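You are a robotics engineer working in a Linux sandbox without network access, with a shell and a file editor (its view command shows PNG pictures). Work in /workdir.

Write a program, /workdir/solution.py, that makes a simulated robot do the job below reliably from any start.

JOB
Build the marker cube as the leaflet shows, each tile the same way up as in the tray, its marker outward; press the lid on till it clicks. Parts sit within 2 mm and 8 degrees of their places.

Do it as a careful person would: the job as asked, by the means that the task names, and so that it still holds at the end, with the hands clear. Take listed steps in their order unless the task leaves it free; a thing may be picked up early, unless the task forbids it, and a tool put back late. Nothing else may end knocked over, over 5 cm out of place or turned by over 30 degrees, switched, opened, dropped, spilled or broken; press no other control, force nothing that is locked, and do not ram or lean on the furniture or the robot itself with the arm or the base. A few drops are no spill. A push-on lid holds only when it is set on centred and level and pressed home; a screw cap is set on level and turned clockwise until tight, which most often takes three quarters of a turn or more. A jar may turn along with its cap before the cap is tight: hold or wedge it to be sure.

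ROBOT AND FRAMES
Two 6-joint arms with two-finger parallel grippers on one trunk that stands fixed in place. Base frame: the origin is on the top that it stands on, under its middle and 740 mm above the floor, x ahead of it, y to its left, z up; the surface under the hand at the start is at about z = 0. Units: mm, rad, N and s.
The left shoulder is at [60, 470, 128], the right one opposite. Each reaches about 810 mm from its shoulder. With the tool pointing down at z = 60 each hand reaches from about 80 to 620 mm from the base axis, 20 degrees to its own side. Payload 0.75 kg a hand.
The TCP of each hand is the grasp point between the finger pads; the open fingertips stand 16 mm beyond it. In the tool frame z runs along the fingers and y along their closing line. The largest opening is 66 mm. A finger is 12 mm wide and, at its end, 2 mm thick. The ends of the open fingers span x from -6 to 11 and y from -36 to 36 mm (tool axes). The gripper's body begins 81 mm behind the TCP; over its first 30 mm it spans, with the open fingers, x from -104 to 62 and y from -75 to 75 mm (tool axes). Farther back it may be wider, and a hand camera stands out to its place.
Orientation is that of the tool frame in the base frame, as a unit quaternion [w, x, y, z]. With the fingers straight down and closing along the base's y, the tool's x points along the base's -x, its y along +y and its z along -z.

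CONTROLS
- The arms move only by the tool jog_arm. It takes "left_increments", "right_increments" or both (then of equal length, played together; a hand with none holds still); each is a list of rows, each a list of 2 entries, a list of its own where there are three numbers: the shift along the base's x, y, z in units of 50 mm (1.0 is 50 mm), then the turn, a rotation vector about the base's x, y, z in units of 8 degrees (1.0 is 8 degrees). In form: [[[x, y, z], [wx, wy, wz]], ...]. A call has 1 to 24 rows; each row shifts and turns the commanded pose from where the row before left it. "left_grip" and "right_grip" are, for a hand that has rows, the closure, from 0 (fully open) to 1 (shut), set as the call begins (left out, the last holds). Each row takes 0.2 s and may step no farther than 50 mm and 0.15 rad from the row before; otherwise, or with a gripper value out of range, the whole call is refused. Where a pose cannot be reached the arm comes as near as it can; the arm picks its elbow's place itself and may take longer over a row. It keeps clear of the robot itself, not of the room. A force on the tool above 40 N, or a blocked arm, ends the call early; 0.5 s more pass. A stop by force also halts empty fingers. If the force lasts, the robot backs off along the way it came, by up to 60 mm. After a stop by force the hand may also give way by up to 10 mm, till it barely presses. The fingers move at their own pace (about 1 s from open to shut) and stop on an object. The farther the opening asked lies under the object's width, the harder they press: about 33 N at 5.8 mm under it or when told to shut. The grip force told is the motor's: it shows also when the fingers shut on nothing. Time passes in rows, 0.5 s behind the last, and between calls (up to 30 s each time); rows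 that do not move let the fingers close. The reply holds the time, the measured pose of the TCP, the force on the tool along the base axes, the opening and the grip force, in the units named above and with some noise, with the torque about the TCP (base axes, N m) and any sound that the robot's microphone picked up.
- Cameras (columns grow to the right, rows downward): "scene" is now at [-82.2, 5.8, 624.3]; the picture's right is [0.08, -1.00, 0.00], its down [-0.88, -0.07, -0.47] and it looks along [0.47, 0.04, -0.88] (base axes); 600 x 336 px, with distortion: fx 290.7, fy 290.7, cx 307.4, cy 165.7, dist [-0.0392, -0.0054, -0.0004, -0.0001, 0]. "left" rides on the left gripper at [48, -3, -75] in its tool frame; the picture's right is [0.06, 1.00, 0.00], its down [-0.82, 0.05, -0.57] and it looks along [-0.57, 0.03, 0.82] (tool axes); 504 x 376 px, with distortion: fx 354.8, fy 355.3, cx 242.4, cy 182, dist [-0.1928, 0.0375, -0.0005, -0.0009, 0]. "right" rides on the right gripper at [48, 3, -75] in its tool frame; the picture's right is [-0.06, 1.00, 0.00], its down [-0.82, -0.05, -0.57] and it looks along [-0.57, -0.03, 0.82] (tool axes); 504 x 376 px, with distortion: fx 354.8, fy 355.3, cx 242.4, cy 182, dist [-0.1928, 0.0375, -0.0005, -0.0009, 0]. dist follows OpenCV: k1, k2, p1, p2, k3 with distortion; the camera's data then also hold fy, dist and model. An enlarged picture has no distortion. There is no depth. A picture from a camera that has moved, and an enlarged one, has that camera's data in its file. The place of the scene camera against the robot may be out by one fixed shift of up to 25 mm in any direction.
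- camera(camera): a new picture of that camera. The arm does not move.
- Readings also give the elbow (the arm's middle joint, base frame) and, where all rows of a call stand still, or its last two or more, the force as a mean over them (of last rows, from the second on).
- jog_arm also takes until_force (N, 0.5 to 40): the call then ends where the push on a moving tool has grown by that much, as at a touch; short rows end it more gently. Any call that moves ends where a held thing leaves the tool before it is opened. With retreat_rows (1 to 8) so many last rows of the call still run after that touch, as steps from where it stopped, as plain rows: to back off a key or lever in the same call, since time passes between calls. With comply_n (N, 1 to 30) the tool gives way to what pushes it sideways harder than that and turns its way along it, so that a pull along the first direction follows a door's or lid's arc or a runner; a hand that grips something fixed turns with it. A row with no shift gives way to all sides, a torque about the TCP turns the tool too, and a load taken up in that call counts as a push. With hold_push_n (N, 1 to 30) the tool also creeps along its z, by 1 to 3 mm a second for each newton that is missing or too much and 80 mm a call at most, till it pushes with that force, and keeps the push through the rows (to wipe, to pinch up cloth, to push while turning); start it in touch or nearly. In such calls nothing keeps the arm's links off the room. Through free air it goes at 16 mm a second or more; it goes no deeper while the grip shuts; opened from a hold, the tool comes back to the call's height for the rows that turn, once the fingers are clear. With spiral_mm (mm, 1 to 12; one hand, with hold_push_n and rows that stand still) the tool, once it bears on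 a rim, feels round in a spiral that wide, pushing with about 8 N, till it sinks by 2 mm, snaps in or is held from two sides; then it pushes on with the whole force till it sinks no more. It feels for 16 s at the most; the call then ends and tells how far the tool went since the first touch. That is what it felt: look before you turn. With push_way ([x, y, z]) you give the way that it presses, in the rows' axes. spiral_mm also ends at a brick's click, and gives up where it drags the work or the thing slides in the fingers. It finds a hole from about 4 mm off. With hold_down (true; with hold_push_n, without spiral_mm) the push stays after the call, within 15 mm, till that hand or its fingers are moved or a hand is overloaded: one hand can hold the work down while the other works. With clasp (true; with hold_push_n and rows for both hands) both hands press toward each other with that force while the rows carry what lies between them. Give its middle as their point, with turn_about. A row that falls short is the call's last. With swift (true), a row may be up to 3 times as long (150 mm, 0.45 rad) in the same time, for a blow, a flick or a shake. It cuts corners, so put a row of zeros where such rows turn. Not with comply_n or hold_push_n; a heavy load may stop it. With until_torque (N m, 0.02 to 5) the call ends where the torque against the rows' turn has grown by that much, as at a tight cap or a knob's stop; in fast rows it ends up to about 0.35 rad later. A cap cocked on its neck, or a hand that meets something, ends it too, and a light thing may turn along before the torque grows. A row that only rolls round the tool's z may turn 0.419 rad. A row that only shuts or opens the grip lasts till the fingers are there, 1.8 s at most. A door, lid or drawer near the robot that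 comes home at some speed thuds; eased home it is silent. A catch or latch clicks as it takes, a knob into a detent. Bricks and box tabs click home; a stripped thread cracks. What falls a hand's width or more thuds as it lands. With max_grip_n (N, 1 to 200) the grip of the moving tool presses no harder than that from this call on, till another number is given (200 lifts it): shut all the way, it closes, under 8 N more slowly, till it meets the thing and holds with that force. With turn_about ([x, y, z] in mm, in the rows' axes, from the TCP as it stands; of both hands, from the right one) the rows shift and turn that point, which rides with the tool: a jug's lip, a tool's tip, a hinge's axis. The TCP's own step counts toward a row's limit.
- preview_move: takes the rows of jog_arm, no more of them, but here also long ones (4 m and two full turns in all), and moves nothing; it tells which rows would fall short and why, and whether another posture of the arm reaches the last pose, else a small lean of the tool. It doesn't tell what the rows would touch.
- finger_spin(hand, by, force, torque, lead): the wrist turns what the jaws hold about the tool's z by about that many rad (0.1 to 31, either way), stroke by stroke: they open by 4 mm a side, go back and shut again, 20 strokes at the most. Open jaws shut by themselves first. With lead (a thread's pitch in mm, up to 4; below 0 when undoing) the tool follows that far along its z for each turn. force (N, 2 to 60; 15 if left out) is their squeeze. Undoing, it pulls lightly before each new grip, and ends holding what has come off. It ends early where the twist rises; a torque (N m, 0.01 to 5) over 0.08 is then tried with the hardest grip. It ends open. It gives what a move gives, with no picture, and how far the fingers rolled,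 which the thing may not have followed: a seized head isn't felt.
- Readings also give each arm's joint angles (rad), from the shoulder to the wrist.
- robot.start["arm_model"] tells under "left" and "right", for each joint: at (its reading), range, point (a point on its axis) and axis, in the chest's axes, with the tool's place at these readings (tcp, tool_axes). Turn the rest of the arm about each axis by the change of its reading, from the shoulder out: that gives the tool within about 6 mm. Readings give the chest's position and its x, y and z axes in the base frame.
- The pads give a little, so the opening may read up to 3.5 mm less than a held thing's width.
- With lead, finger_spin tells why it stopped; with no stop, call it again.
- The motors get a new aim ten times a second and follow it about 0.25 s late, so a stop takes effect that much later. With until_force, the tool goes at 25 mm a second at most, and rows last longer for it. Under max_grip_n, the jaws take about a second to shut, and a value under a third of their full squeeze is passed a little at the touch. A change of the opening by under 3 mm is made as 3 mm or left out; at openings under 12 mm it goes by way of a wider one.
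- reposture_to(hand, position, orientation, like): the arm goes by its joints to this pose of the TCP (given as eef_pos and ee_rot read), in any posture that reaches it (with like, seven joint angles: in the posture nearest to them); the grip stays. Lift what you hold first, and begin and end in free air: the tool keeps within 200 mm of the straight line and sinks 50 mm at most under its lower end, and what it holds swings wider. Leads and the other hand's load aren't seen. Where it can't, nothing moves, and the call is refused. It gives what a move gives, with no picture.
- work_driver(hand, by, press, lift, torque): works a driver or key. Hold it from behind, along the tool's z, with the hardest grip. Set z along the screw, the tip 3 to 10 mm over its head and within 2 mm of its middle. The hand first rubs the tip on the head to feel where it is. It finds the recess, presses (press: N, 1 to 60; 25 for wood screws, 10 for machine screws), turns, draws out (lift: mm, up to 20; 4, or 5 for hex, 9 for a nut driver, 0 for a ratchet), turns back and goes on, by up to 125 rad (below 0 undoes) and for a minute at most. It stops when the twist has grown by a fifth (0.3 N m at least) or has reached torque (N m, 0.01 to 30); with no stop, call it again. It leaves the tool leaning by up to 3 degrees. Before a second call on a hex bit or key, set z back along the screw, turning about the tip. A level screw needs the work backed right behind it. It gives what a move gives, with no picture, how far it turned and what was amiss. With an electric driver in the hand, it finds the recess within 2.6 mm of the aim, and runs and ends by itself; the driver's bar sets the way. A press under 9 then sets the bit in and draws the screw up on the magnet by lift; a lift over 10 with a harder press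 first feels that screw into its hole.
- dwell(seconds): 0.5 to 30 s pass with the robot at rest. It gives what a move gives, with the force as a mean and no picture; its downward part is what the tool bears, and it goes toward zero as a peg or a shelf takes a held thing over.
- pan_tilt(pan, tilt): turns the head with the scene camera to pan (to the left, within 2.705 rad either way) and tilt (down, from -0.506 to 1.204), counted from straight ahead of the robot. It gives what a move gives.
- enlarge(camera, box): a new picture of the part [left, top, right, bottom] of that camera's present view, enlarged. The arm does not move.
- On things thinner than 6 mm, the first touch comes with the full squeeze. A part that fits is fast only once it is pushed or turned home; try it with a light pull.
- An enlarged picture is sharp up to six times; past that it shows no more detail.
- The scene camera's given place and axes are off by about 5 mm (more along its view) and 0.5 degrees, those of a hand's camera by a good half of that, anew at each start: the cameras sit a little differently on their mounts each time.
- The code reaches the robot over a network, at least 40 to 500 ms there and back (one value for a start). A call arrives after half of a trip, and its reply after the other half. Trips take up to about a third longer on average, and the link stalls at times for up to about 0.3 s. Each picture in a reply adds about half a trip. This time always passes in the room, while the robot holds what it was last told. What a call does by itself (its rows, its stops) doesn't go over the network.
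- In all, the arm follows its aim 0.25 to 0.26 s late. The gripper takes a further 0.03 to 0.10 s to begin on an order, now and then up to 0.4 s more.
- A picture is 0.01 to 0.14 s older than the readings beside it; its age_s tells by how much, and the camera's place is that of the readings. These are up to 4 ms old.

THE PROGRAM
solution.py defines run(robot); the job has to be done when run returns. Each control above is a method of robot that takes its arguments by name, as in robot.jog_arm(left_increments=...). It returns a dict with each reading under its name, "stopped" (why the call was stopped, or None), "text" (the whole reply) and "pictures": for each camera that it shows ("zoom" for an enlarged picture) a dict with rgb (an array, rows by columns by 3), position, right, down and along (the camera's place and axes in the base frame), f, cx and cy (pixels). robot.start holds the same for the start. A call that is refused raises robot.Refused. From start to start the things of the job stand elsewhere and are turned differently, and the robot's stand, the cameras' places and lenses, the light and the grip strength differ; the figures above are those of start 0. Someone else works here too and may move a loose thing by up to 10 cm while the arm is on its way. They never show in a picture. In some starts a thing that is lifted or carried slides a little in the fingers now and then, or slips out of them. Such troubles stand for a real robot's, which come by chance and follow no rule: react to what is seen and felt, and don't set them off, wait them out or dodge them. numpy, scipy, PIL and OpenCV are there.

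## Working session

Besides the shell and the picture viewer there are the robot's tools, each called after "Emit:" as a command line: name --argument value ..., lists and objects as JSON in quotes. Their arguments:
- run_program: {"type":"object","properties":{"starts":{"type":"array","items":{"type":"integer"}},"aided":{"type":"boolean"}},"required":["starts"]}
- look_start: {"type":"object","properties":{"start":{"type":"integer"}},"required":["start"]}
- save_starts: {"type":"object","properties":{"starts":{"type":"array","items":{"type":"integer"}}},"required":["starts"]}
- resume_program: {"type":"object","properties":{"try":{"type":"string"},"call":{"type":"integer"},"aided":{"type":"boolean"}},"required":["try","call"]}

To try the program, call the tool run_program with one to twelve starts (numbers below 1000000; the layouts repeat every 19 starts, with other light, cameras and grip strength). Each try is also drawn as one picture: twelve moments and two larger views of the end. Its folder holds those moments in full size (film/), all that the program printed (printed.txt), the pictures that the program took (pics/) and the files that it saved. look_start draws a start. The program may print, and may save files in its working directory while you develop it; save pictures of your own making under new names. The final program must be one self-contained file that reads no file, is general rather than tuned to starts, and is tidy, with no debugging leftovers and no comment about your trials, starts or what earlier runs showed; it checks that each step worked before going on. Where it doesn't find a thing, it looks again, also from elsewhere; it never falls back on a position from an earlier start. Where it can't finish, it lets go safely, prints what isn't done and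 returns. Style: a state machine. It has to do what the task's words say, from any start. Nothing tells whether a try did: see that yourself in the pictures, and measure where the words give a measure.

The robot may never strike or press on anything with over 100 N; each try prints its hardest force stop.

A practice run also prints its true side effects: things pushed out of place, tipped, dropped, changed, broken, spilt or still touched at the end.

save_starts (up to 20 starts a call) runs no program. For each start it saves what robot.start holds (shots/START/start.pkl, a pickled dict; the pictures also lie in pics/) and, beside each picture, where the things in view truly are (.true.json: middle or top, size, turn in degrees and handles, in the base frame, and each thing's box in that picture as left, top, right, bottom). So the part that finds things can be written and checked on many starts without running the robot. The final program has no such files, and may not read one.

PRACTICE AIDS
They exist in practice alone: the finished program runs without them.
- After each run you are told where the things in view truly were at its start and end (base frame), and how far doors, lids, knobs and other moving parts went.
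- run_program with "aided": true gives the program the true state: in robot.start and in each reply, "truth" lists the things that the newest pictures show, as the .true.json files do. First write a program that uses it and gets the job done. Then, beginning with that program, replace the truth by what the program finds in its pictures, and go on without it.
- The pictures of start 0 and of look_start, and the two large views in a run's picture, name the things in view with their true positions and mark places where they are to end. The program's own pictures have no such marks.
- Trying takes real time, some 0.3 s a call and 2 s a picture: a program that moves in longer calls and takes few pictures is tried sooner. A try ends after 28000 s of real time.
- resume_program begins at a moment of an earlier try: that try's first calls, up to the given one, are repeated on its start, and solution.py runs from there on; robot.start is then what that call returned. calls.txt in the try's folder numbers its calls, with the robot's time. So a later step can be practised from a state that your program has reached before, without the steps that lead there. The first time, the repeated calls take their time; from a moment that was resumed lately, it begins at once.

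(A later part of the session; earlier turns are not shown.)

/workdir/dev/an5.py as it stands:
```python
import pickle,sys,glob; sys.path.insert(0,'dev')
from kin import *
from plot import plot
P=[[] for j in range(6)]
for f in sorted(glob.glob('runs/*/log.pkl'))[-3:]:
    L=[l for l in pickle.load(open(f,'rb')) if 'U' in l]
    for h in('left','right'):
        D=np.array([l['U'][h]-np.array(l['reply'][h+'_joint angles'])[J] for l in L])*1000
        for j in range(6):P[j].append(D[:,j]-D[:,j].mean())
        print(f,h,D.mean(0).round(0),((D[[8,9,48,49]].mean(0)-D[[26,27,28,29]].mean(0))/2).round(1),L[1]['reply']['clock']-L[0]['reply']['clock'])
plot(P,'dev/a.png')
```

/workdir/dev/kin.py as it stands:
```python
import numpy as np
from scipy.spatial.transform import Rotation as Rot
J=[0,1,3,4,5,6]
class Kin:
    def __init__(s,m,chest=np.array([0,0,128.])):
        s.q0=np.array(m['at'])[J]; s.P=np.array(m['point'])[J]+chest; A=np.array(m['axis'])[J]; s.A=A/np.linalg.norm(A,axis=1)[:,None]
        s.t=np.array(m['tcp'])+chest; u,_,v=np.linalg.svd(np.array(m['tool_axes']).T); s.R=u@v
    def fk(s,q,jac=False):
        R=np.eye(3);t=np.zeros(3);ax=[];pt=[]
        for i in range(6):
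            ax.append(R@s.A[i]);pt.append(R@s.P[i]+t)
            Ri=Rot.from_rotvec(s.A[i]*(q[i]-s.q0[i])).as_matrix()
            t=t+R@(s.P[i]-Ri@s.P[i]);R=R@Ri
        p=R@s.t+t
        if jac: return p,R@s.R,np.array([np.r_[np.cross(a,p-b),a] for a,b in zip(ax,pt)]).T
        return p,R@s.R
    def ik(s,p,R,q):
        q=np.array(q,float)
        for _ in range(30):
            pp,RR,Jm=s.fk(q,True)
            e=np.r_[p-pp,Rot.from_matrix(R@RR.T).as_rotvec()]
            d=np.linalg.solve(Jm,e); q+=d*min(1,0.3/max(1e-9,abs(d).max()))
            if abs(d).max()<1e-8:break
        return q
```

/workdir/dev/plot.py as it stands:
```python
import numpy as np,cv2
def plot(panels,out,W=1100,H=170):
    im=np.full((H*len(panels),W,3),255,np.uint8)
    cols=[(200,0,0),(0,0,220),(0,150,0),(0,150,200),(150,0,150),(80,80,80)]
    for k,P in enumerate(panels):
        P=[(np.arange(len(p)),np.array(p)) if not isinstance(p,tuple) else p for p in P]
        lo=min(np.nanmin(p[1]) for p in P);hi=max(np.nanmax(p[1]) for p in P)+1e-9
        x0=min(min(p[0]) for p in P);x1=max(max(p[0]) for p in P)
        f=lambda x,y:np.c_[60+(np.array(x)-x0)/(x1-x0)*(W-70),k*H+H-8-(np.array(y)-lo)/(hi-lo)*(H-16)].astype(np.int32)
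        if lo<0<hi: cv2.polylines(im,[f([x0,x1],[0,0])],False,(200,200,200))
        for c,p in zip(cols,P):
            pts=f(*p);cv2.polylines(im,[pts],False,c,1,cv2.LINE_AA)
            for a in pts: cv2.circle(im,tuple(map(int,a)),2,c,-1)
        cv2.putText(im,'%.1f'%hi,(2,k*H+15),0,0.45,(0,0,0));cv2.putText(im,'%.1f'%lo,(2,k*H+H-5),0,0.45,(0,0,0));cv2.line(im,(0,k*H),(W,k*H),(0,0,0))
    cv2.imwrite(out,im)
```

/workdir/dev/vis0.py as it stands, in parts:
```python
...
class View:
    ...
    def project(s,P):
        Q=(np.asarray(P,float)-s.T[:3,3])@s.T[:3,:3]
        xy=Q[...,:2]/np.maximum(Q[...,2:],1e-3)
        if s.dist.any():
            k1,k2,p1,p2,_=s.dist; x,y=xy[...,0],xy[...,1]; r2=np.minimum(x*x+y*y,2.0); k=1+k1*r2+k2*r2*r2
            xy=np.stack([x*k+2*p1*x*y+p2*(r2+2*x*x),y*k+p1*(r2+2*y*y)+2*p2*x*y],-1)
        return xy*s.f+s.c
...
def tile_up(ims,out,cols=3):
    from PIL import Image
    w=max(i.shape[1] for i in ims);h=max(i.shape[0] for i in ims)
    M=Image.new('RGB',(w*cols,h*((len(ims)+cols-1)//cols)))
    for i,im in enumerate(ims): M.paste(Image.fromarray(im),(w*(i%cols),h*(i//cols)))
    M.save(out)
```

Emit:
run_program --starts '[0,1,2]'

```text
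start 0: the program ran to its end; ended at 76 s after 66 calls; force stops 0; side effects: none; picture: runs/007_start0/film.png
truly, at the start (base frame, mm): cube frame middle [155.0, -29.0, 25.0], turned -120.0 degrees; brass ballast middle [132.0, 166.0, 11.0], turned -132.0 degrees; rubber damper middle [93.0, 232.0, 9.0], turned -90.0 degrees; motion sensor middle [185.0, 232.0, 9.0], turned -90.0 degrees; red marker tile middle [190.0, -148.0, 26.0], turned -90.0 degrees; green marker tile middle [100.0, -232.0, 26.0], turned -90.0 degrees; yellow marker tile middle [190.0, -232.0, 26.0], turned -90.0 degrees; orange marker tile middle [100.0, -148.0, 26.0], turned -90.0 degrees; cube lid middle [215.0, 140.0, 11.0], turned -172.0 degrees; marker cube leaflet middle [425.0, -43.0, 133.0], turned -102.0 degrees; cube core tray middle [145.0, 190.0, 6.0], turned -90.0 degrees; marker tile tray middle [145.0, -190.0, 7.0], turned -90.0 degrees
truly, at the end (base frame, mm): cube frame middle [155.0, -29.0, 25.0], turned -120.0 degrees; brass ballast middle [132.0, 166.0, 11.0], turned -132.0 degrees; rubber damper middle [93.0, 232.0, 9.0], turned -90.0 degrees; motion sensor middle [185.0, 232.0, 9.0], turned -90.0 degrees; red marker tile middle [190.0, -148.0, 26.0], turned -90.0 degrees; green marker tile middle [100.0, -232.0, 26.0], turned -90.0 degrees; yellow marker tile middle [190.0, -232.0, 26.0], turned -90.0 degrees; orange marker tile middle [100.0, -148.0, 26.0], turned -90.0 degrees; cube lid middle [215.0, 140.0, 11.0], turned -172.0 degrees; marker tile tray middle [145.0, -190.0, 7.0], turned -90.0 degrees; cube core tray middle [145.0, 190.0, 6.0], turned -90.0 degrees; marker cube leaflet middle [425.0, -43.0, 133.0], turned -102.0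 degrees
1  left cmd [170. 130. 130.] err [ 2.3  0.2 -3.8] rot [ 1.03  0.11 -0.  ] F [5.1, -15.1, 1.2] w 65.9 
2  right cmd [ 170. -130.  130.] err [ 0.4 -1.3  2.2] rot [-0.23 -0.23 -0.11] F [2.4, 5.3, 3.0] w 65.9

start 1: the program ran to its end; ended at 63 s after 66 calls; force stops 0; side effects: none; picture: runs/007_start1/film.png
truly, at the start (base frame, mm): cube frame middle [154.0, -27.0, 25.0], turned -72.0 degrees; brass ballast middle [63.0, 128.0, 11.0], turned -56.0 degrees; rubber damper middle [43.0, 232.0, 9.0], turned -90.0 degrees; motion sensor middle [135.0, 232.0, 9.0], turned -90.0 degrees; red marker tile middle [140.0, -148.0, 26.0], turned -90.0 degrees; green marker tile middle [50.0, -232.0, 26.0], turned -90.0 degrees; yellow marker tile middle [140.0, -232.0, 26.0], turned -90.0 degrees; orange marker tile middle [50.0, -148.0, 26.0], turned -90.0 degrees; cube lid middle [149.0, 134.0, 11.0], turned 60.0 degrees; marker cube leaflet middle [415.0, -56.0, 133.0], turned -96.0 degrees; marker tile tray middle [95.0, -190.0, 7.0], turned -90.0 degrees; cube core tray middle [95.0, 190.0, 6.0], turned -90.0 degrees
truly, at the end (base frame, mm): cube frame middle [154.0, -27.0, 25.0], turned -72.0 degrees; brass ballast middle [63.0, 128.0, 11.0], turned -56.0 degrees; rubber damper middle [43.0, 232.0, 9.0], turned -90.0 degrees; motion sensor middle [135.0, 232.0, 9.0], turned -90.0 degrees; red marker tile middle [140.0, -148.0, 26.0], turned -90.0 degrees; green marker tile middle [50.0, -232.0, 26.0], turned -90.0 degrees; yellow marker tile middle [140.0, -232.0, 26.0], turned -90.0 degrees; orange marker tile middle [50.0, -148.0, 26.0], turned -90.0 degrees; cube lid middle [149.0, 134.0, 11.0], turned 60.0 degrees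; cube core tray middle [95.0, 190.0, 6.0], turned -90.0 degrees; marker tile tray middle [95.0, -190.0, 7.0], turned -90.0 degrees; marker cube leaflet middle [415.0, -56.0, 133.0], turned -96.0 degrees
1  left cmd [170. 130. 130.] err [ 1.1  0.4 -4.5] rot [ 1.26  0.   -0.  ] F [4.6, -14.3, 0.0] w 66.0 
2  right cmd [ 170. -130.  130.] err [ 2.   0.5 -2.7] rot [-1.38  0.11  0.  ] F [5.1, 13.6, 0.7] w 66.0

start 2: the program ran to its end; ended at 75 s after 66 calls; force stops 0; side effects: none; picture: runs/007_start2/film.png
truly, at the start (base frame, mm): cube frame middle [164.0, -20.0, 25.0], turned -120.0 degrees; brass ballast middle [134.0, 162.0, 11.0], turned -152.0 degrees; rubber damper middle [93.0, 232.0, 9.0], turned -90.0 degrees; motion sensor middle [185.0, 232.0, 9.0], turned -90.0 degrees; red marker tile middle [190.0, -148.0, 26.0], turned -90.0 degrees; green marker tile middle [100.0, -232.0, 26.0], turned -90.0 degrees; yellow marker tile middle [190.0, -232.0, 26.0], turned -90.0 degrees; orange marker tile middle [100.0, -148.0, 26.0], turned -90.0 degrees; cube lid middle [107.0, 73.0, 9.0], turned -90.0 degrees; marker cube leaflet middle [468.0, 23.0, 133.0], turned -96.0 degrees; cube core tray middle [145.0, 190.0, 6.0], turned -90.0 degrees; marker tile tray middle [145.0, -190.0, 7.0], turned -90.0 degrees
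truly, at the end (base frame, mm): cube frame middle [164.0, -20.0, 25.0], turned -120.0 degrees; brass ballast middle [134.0, 162.0, 11.0], turned -152.0 degrees; rubber damper middle [93.0, 232.0, 9.0], turned -90.0 degrees; motion sensor middle [185.0, 232.0, 9.0], turned -90.0 degrees; red marker tile middle [190.0, -148.0, 26.0], turned -90.0 degrees; green marker tile middle [100.0, -232.0, 26.0], turned -90.0 degrees; yellow marker tile middle [190.0, -232.0, 26.0], turned -90.0 degrees; orange marker tile middle [100.0, -148.0, 26.0], turned -90.0 degrees; cube lid middle [107.0, 73.0, 9.0], turned -90.0 degrees; marker tile tray middle [145.0, -190.0, 7.0], turned -90.0 degrees; cube core tray middle [145.0, 190.0, 6.0], turned -90.0 degrees; marker cube leaflet middle [468.0, 23.0, 133.0], turned -96.0 degrees
1  left cmd [170. 130. 130.] err [-1.3  0.8  0.2] rot [ 0.92 -0.   -0.  ] F [5.1, -13.6, 1.2] w 66.0 
2  right cmd [ 170. -130.  130.] err [-0.1 -1.7  7. ] rot [-0.11 -0.57  0.12] F [2.0, 6.0, 5.3] w 66.0
```

```bash
cd /workdir; python3 dev/an5.py
```

```text
runs/007_start0/log.pkl left [-5.  5. -6.  8. -2. -7.] [ 2.1 16.6 -8.5  2.8 -2.   3.6] 1.0999999999999996
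runs/007_start0/log.pkl right [ -6.  10. -12.   9.  -1. -11.] [ 2.  16.6 -4.5  2.9 -7.3  0.9] 1.0999999999999996
runs/007_start1/log.pkl left [-6.  5. -4.  9. -6. -9.] [ 2.6 17.  -7.2  4.6 -4.5  1.3] 0.9000000000000004
runs/007_start1/log.pkl right [-4.  3. -3.  9. -4. -7.] [ 0.5 14.9 -5.2  3.1 -4.4  2.9] 0.9000000000000004
runs/007_start2/log.pkl left [ -6.  11.  -3.   8. -10. -10.] [ 0.3 14.  -4.2  5.5 -5.   1.3] 1.0999999999999996
runs/007_start2/log.pkl right [ -8.   6.  -5.  14.  -7. -12.] [  0.8  16.3 -11.5   5.4  -2.6   0.8] 1.0999999999999996
```

View /workdir/dev/a.png

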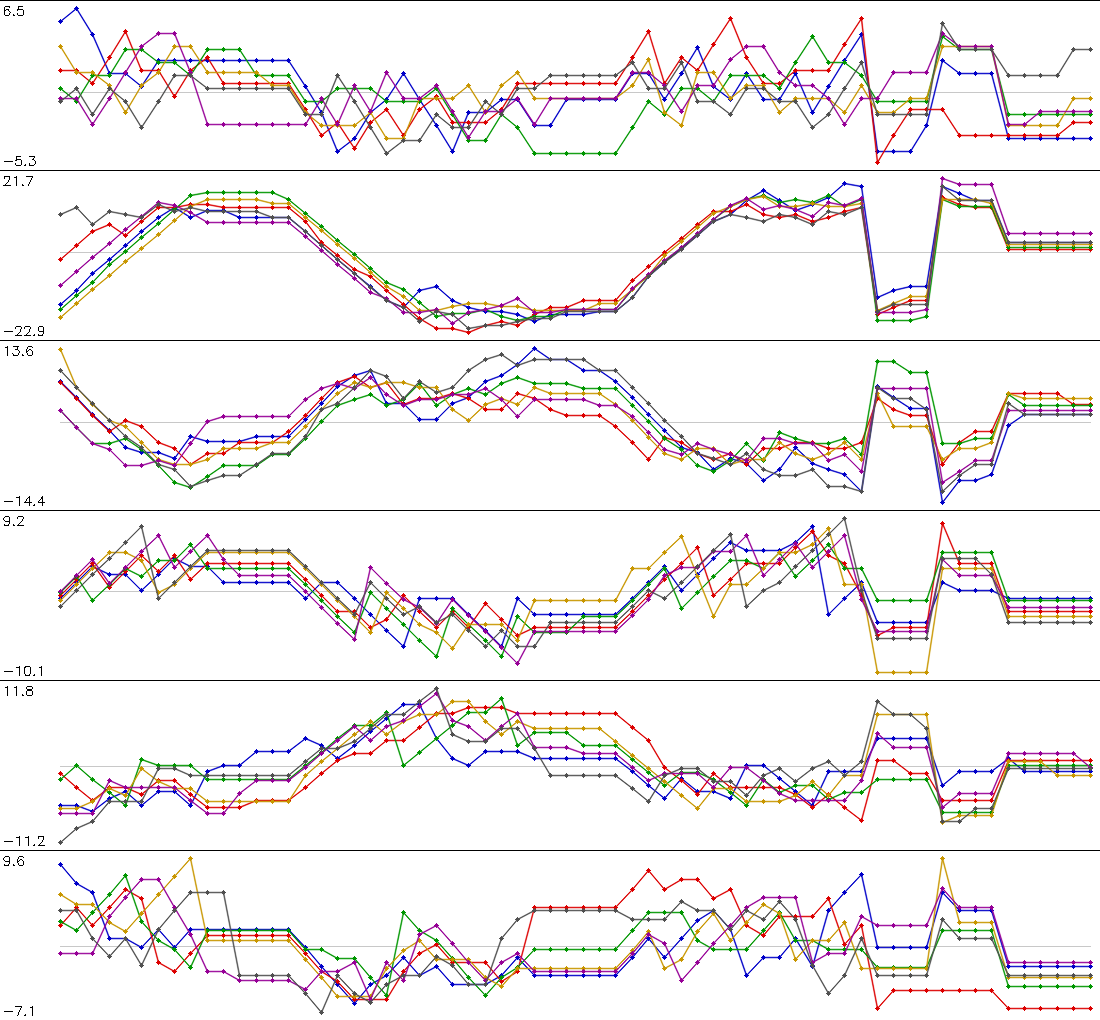

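```bash
cd /workdir; cat > dev/an5.py <<'E'
import pickle,sys,glob; sys.path.insert(0,'dev')
from kin import *
from explib import q2R
from plot import plot
P=[[] for j in range(7)]
for f in sorted(glob.glob('runs/007*/log.pkl'))[:2]:
    L=[l for l in pickle.load(open(f,'rb')) if 'U' in l][:50]
    for h in('left','right'):
        K=Kin(pickle.load(open('shots/%s/start.pkl'%f.split('start')[1][0],'rb'))['arm_model'][h])
        Q=np.array([np.array(l['reply'][h+'_joint angles'])[J] for l in L])*1000
        E=[]
        for l in L:
            p,R=l['cmd'][h];e=np.array(l['reply'][h+'_eef_pos'])-p;r=p[:2]-[60,470*(1 if h=='left' else -1)];r/=np.linalg.norm(r)
            E.append([e[0]*r[1]-e[1]*r[0],e[:2]@r,e[2]])
        E=np.array(E)
        for j in range(3):P[j].append(E[:,j]-E[:,j].mean())
        for k,j in enumerate((0,3,4,5)):P[3+k].append(Q[:,j]-Q[0,j])
plot(P,'dev/a.png',H=150)
E
python3 dev/an5.py
```

```text
(no output)
```

View /workdir/dev/a.png

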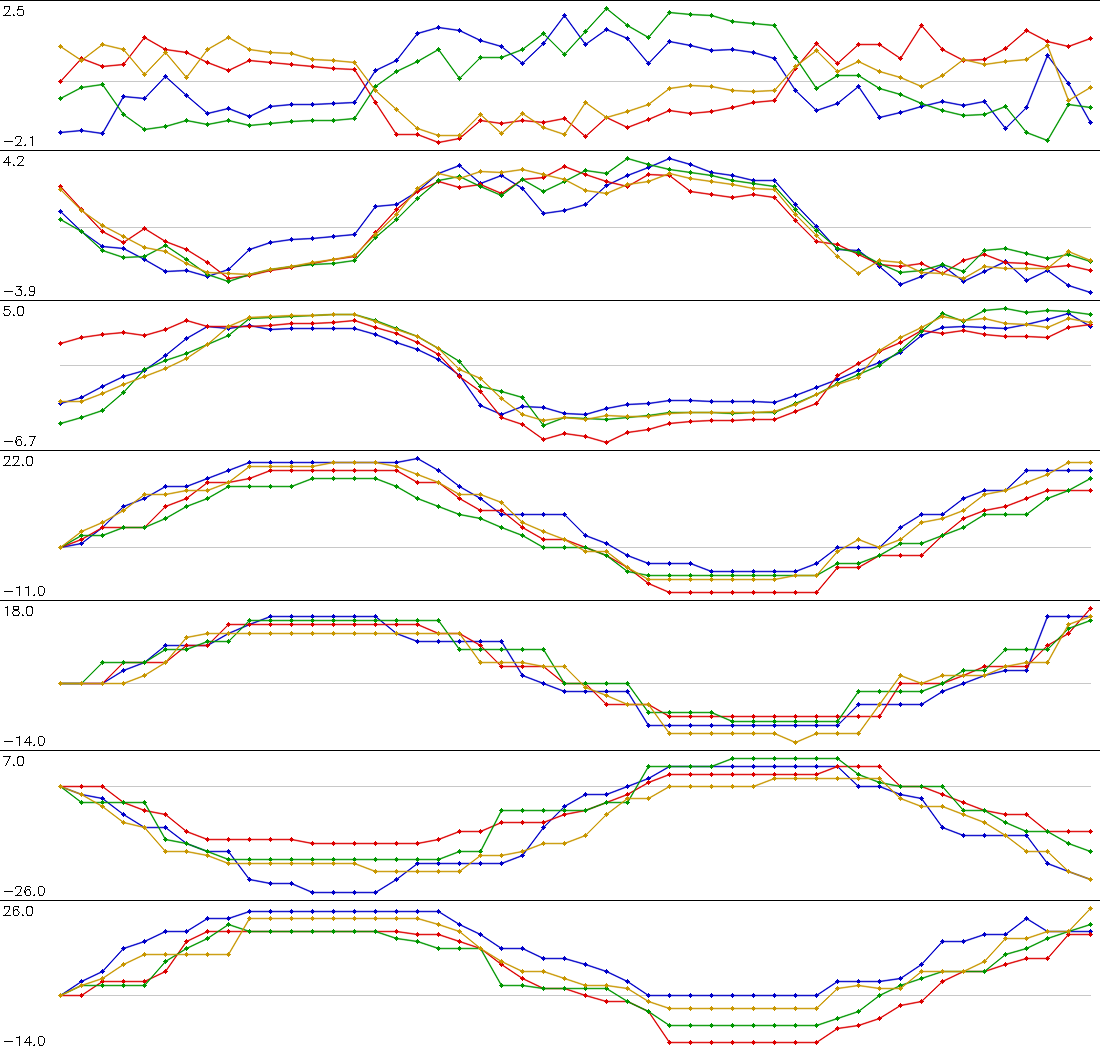

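```bash
cd /workdir
python3 - <<'E'
import pickle,sys; sys.path.insert(0,'dev')
from vis0 import *
L=pickle.load(open('runs/006_start3/log.pkl','rb'))
for i in (31,45,46):
    r=L[i]['reply'];print(r['left_eef_pos'],r['left_elbow'],r['left_joint angles'],r['left_wrist_force'],r['left_moment'])
print(L[27]['reply']['right hand out of reach, approached as far as the arm can'])
for s in (1,4,11,14,17):
    d=pickle.load(open(f'shots/{s}/start.pkl','rb'));v=View(d['pictures']['scene'])
    # top-down rectification
    xs=np.arange(800,-200,-3.);ys=np.arange(900,-800,-3.)
    X,Y=np.meshgrid(xs,ys,indexing='ij');uv=v.project(np.dstack([X,Y,0*X])).astype(np.float32)
    im=cv2.remap(v.rgb,uv[...,0],uv[...,1],cv2.INTER_LINEAR)
    for y in(600,470,0,-470): cv2.line(im,(int((900-y)/3),0),(int((900-y)/3),400),(255,0,0))
    cv2.line(im,(0,266),(600,266),(255,0,0))
    globals().setdefault('ims',[]).append(im)
tile_up(ims,'dev/a.png',3)
E
ls runs/006_start3/film
```

```text
[147.5, 200.6, 118.2] [62.1, 462.0, 433.8] [1.265, -0.169, 0.0, 2.136, -0.012, 1.183, 1.269] [-0.2, -3.0, -5.2] [-0.27, -0.15, 0.0]
[164.8, 318.4, 124.9] [5.1, 551.0, 418.1] [0.969, -0.522, 0.0, 2.409, -0.003, 1.269, 0.532] [5.2, 11.8, -4.4] [0.27, 0.25, 0.01]
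[165.0, 318.3, 124.9] [4.1, 550.9, 418.1] [0.967, -0.522, 0.0, 2.409, -0.002, 1.269, 0.529] [-1.5, -1.5, 1.3] [0.07, -0.06, 0.03]
row 3 (row 3: joint 6 at its end (1 is at the shoulder); short by 3.0 mm and 0.122 rad)
00_0s.png
01_6s.png
02_13s.png
03_26s.png
04_33s.png
05_38s.png
06_46s.png
07_52s.png
08_57s.png
09_70s.png
10_70s.png
11_71s.png
```

View /workdir/dev/a.png

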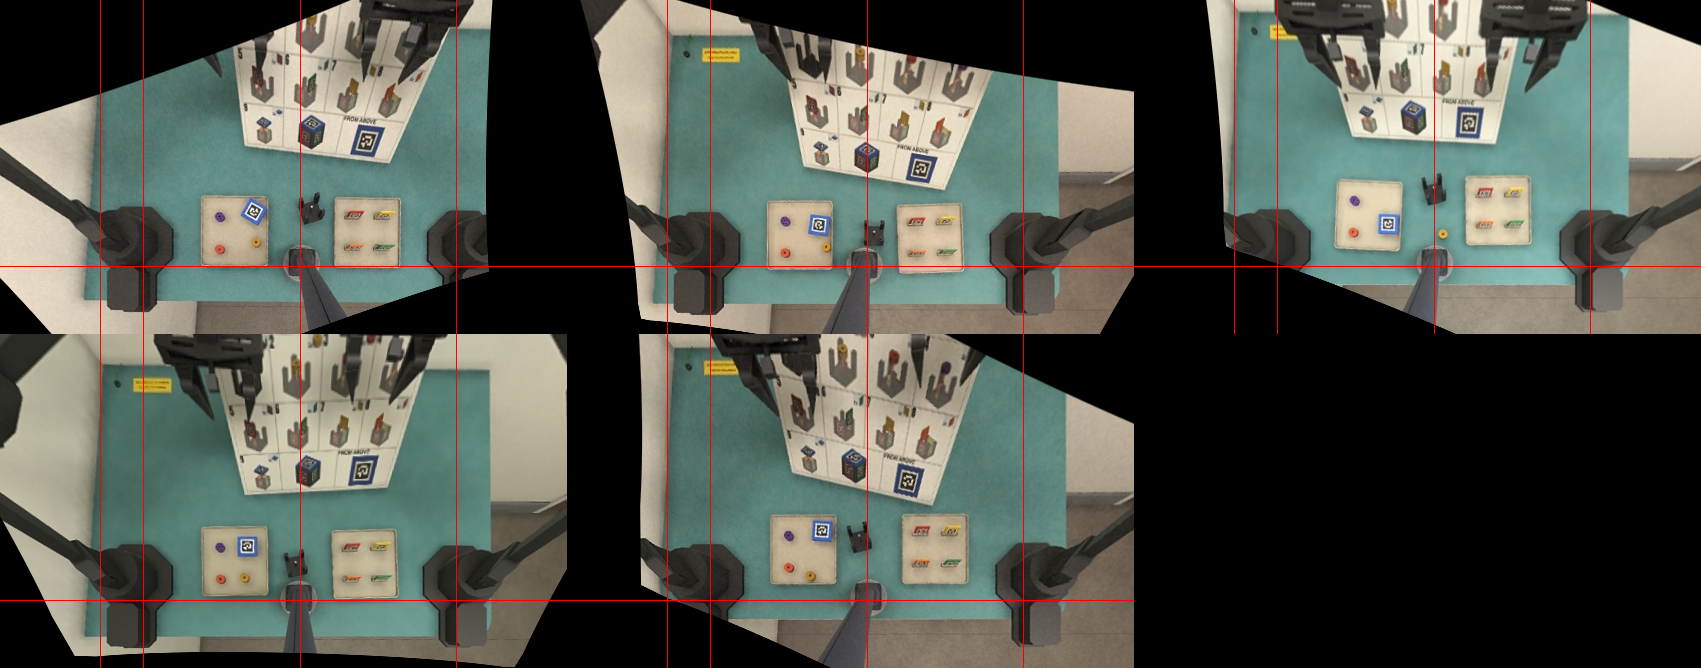

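```bash
cd /workdir; cat > dev/an6.py <<'E'
import pickle,sys; sys.path.insert(0,'dev')
from vis0 import *
from PIL import Image
def load(f): return np.array(Image.open(f).convert('RGB'))
def rect(im,c,n=280):
    H=cv2.getPerspectiveTransform(np.float32(c),np.float32([[0,0],[n,0],[n,n],[0,n]]));return cv2.warpPerspective(im,H,(n,n),flags=cv2.INTER_CUBIC)
P='runs/003_start0/pics/'
iso=load(P+'010_zoom.png');ab=load(P+'014_zoom.png')
# iso top face: left (174,91) far (236,55) right (315,95) near (250,128); red side = left-near edge
a=rect(iso,[(236,55),(315,95),(250,128),(174,91)])
b=rect(ab,[(133,101),(282,119),(261,252),(116,233)])
red=rect(iso,[(182,108),(240,143),(239,194),(180,162)])
gr=rect(iso,[(260,141),(305,113),(300,165),(257,193)])
ims=[a,b,red,gr]
for name,f in [('lid','runs/006_start3/pics/016_zoom.png'),('tile','runs/006_start3/pics/019_zoom.png'),('leaf',P+'014_zoom.png'),('t',P+'022_zoom.png'),('t',P+'023_zoom.png')]:
    im=load(f)
    for dn in('DICT_5X5_1000','DICT_APRILTAG_25h9','DICT_ARUCO_ORIGINAL'):
        c,ids,_=cv2.aruco.ArucoDetector(cv2.aruco.getPredefinedDictionary(getattr(cv2.aruco,dn))).detectMarkers(im)
        print(name,dn,ids,[x.round(0).tolist() for x in c])
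ims.append(cv2.resize(iso[40:220,150:330],(280,280)))
l=load('runs/006_start3/pics/016_zoom.png');ims.append(rect(l,[(127,120),(273,126),(264,242),(132,236)]))
t=load('runs/006_start3/pics/019_zoom.png');ims.append(rect(t,[(298,150),(188,155),(191,98),(293,95)]))
tile_up(ims,'dev/a.png',4)
E
python3 dev/an6.py
```

```text
lid DICT_5X5_1000 None []
lid DICT_APRILTAG_25h9 None []
lid DICT_ARUCO_ORIGINAL None []
tile DICT_5X5_1000 None []
tile DICT_APRILTAG_25h9 None []
tile DICT_ARUCO_ORIGINAL None []
leaf DICT_5X5_1000 None []
leaf DICT_APRILTAG_25h9 None []
leaf DICT_ARUCO_ORIGINAL None []
t DICT_5X5_1000 None []
t DICT_APRILTAG_25h9 None []
t DICT_ARUCO_ORIGINAL None []
t DICT_5X5_1000 None []
t DICT_APRILTAG_25h9 None []
t DICT_ARUCO_ORIGINAL None []
```

View /workdir/dev/a.png

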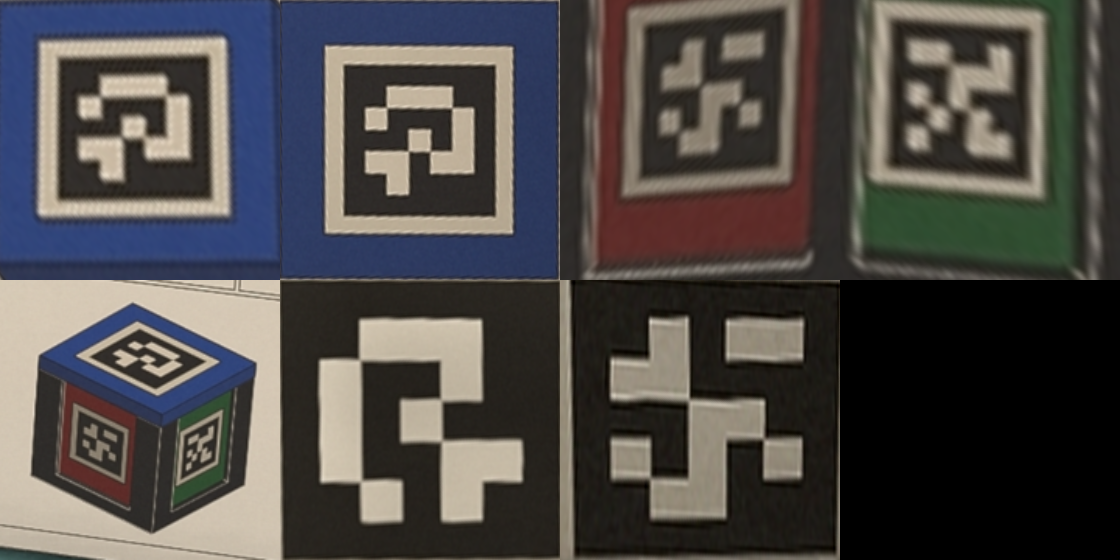

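```bash
cd /workdir; ls; ls dev runs; cat dev/explib.py dev/kin.py
```

```text
dev
pics
runs
shots
solution.py
start0
dev:
a.png
an1.py
an2.py
an3.py
an4.py
an5.py
an6.py
b.png
e1.py
e2.py
e3.py
e4.py
explib.py
kin.py
m0.png
m18.png
m9.png
mont.py
plot.py
vis0.py

runs:
002_start1
003_start0
004_start0
005_start0
006_start3
007_start0
007_start1
007_start2
import numpy as np, pickle
from scipy.spatial.transform import Rotation as Rot
LOG=[]
def q2R(q): return Rot.from_quat([q[1],q[2],q[3],q[0]]).as_matrix()
DOWN=np.diag([-1.,1,-1])
def Rz(d): return Rot.from_euler('z',d,degrees=True).as_matrix()
def Ry(d): return Rot.from_euler('y',d,degrees=True).as_matrix()
def Rx(d): return Rot.from_euler('x',d,degrees=True).as_matrix()
class Ex:
    def __init__(s,robot):
        s.r=robot; s.last=robot.start
        s.cmd={h:[np.array(s.last[h+'_eef_pos']),q2R(s.last[h+'_ee_rot'])] for h in('left','right')}
        s.n=0
    def call(s,name,tag='',**k):
        r=getattr(s.r,name)(**k); s.n+=1
        if 'left_eef_pos' in r: s.last=r
        LOG.append(dict(name=name,tag=tag,args=k,reply=r,last={a:b for a,b in s.last.items() if a!='pictures'},cmd={h:[c[0].copy(),c[1].copy()] for h,c in s.cmd.items()}))
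        return r
    def pos(s,h): return np.array(s.last[h+'_eef_pos'])
    def rot(s,h): return q2R(s.last[h+'_ee_rot'])
    def go(s,h,p=None,R=None,step=30,hold=0,grip=None,tag='',**k):
        p0,R0=s.cmd[h]
        p=p0 if p is None else np.array(p,float); R=R0 if R is None else R
        w=Rot.from_matrix(R@R0.T).as_rotvec()
        n=max(1,int(np.ceil(max(np.linalg.norm(p-p0)/step,np.linalg.norm(w)/0.14))))
        rows=[[list((p-p0)/n/50),list(np.degrees(w)/n/8)]]*n+[[[0,0,0],[0,0,0]]]*hold
        s.cmd[h]=[p,R]
        while rows:
            a={h+'_increments':rows[:24]}; rows=rows[24:]
            if grip is not None: a[h+'_grip']=grip
            r=s.call('jog_arm',tag=tag,**a,**k)
        e=s.pos(h)-p; er=np.degrees(Rot.from_matrix(s.rot(h)@R.T).as_rotvec())
        print(s.n,tag,h,'cmd',p.round(2),'err',e.round(2),'rot',er.round(2),'F',r[h+'_wrist_force'],'w',r[h+'_gripper_width'],r['stopped'] or '')
        return r
    def cam(s,c,tag=''): return s.call('camera',tag=tag,camera=c)['pictures'][c]
    def zoom(s,c,box,tag=''): return s.call('enlarge',tag=tag,camera=c,box=[int(b) for b in box])['pictures']['zoom']
    def save(s): pickle.dump(LOG,open('log.pkl','wb'))
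def proj(p,X):
    d=np.array(X,float)-p['position']; z=d@p['along']
    x=(d@p['right'])/z;y=(d@p['down'])/z
    if 'dist' in p:
        r2=x*x+y*y;k=1+p['dist'][0]*r2+p['dist'][1]*r2*r2;x=x*k;y=y*k
    return np.array([p['cx']+p['f']*x,p['cy']+p['f']*y])
def truth(r,name):
    t=r['truth']; t=t['things'] if isinstance(t,dict) else t
    return [a for a in t if name in a['name']][0]
np.set_printoptions(suppress=True,precision=2,linewidth=200)
import numpy as np
from scipy.spatial.transform import Rotation as Rot
J=[0,1,3,4,5,6]
class Kin:
    def __init__(s,m,chest=np.array([0,0,128.])):
        s.q0=np.array(m['at'])[J]; s.P=np.array(m['point'])[J]+chest; A=np.array(m['axis'])[J]; s.A=A/np.linalg.norm(A,axis=1)[:,None]
        s.t=np.array(m['tcp'])+chest; u,_,v=np.linalg.svd(np.array(m['tool_axes']).T); s.R=u@v
    def fk(s,q,jac=False):
        R=np.eye(3);t=np.zeros(3);ax=[];pt=[]
        for i in range(6):
            ax.append(R@s.A[i]);pt.append(R@s.P[i]+t)
            Ri=Rot.from_rotvec(s.A[i]*(q[i]-s.q0[i])).as_matrix()
            t=t+R@(s.P[i]-Ri@s.P[i]);R=R@Ri
        p=R@s.t+t
        if jac: return p,R@s.R,np.array([np.r_[np.cross(a,p-b),a] for a,b in zip(ax,pt)]).T
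        return p,R@s.R
    def ik(s,p,R,q):
        q=np.array(q,float)
        for _ in range(30):
            pp,RR,Jm=s.fk(q,True)
            e=np.r_[p-pp,Rot.from_matrix(R@RR.T).as_rotvec()]
            d=np.linalg.solve(Jm,e); q+=d*min(1,0.3/max(1e-9,abs(d).max()))
            if abs(d).max()<1e-8:break
        return q
```

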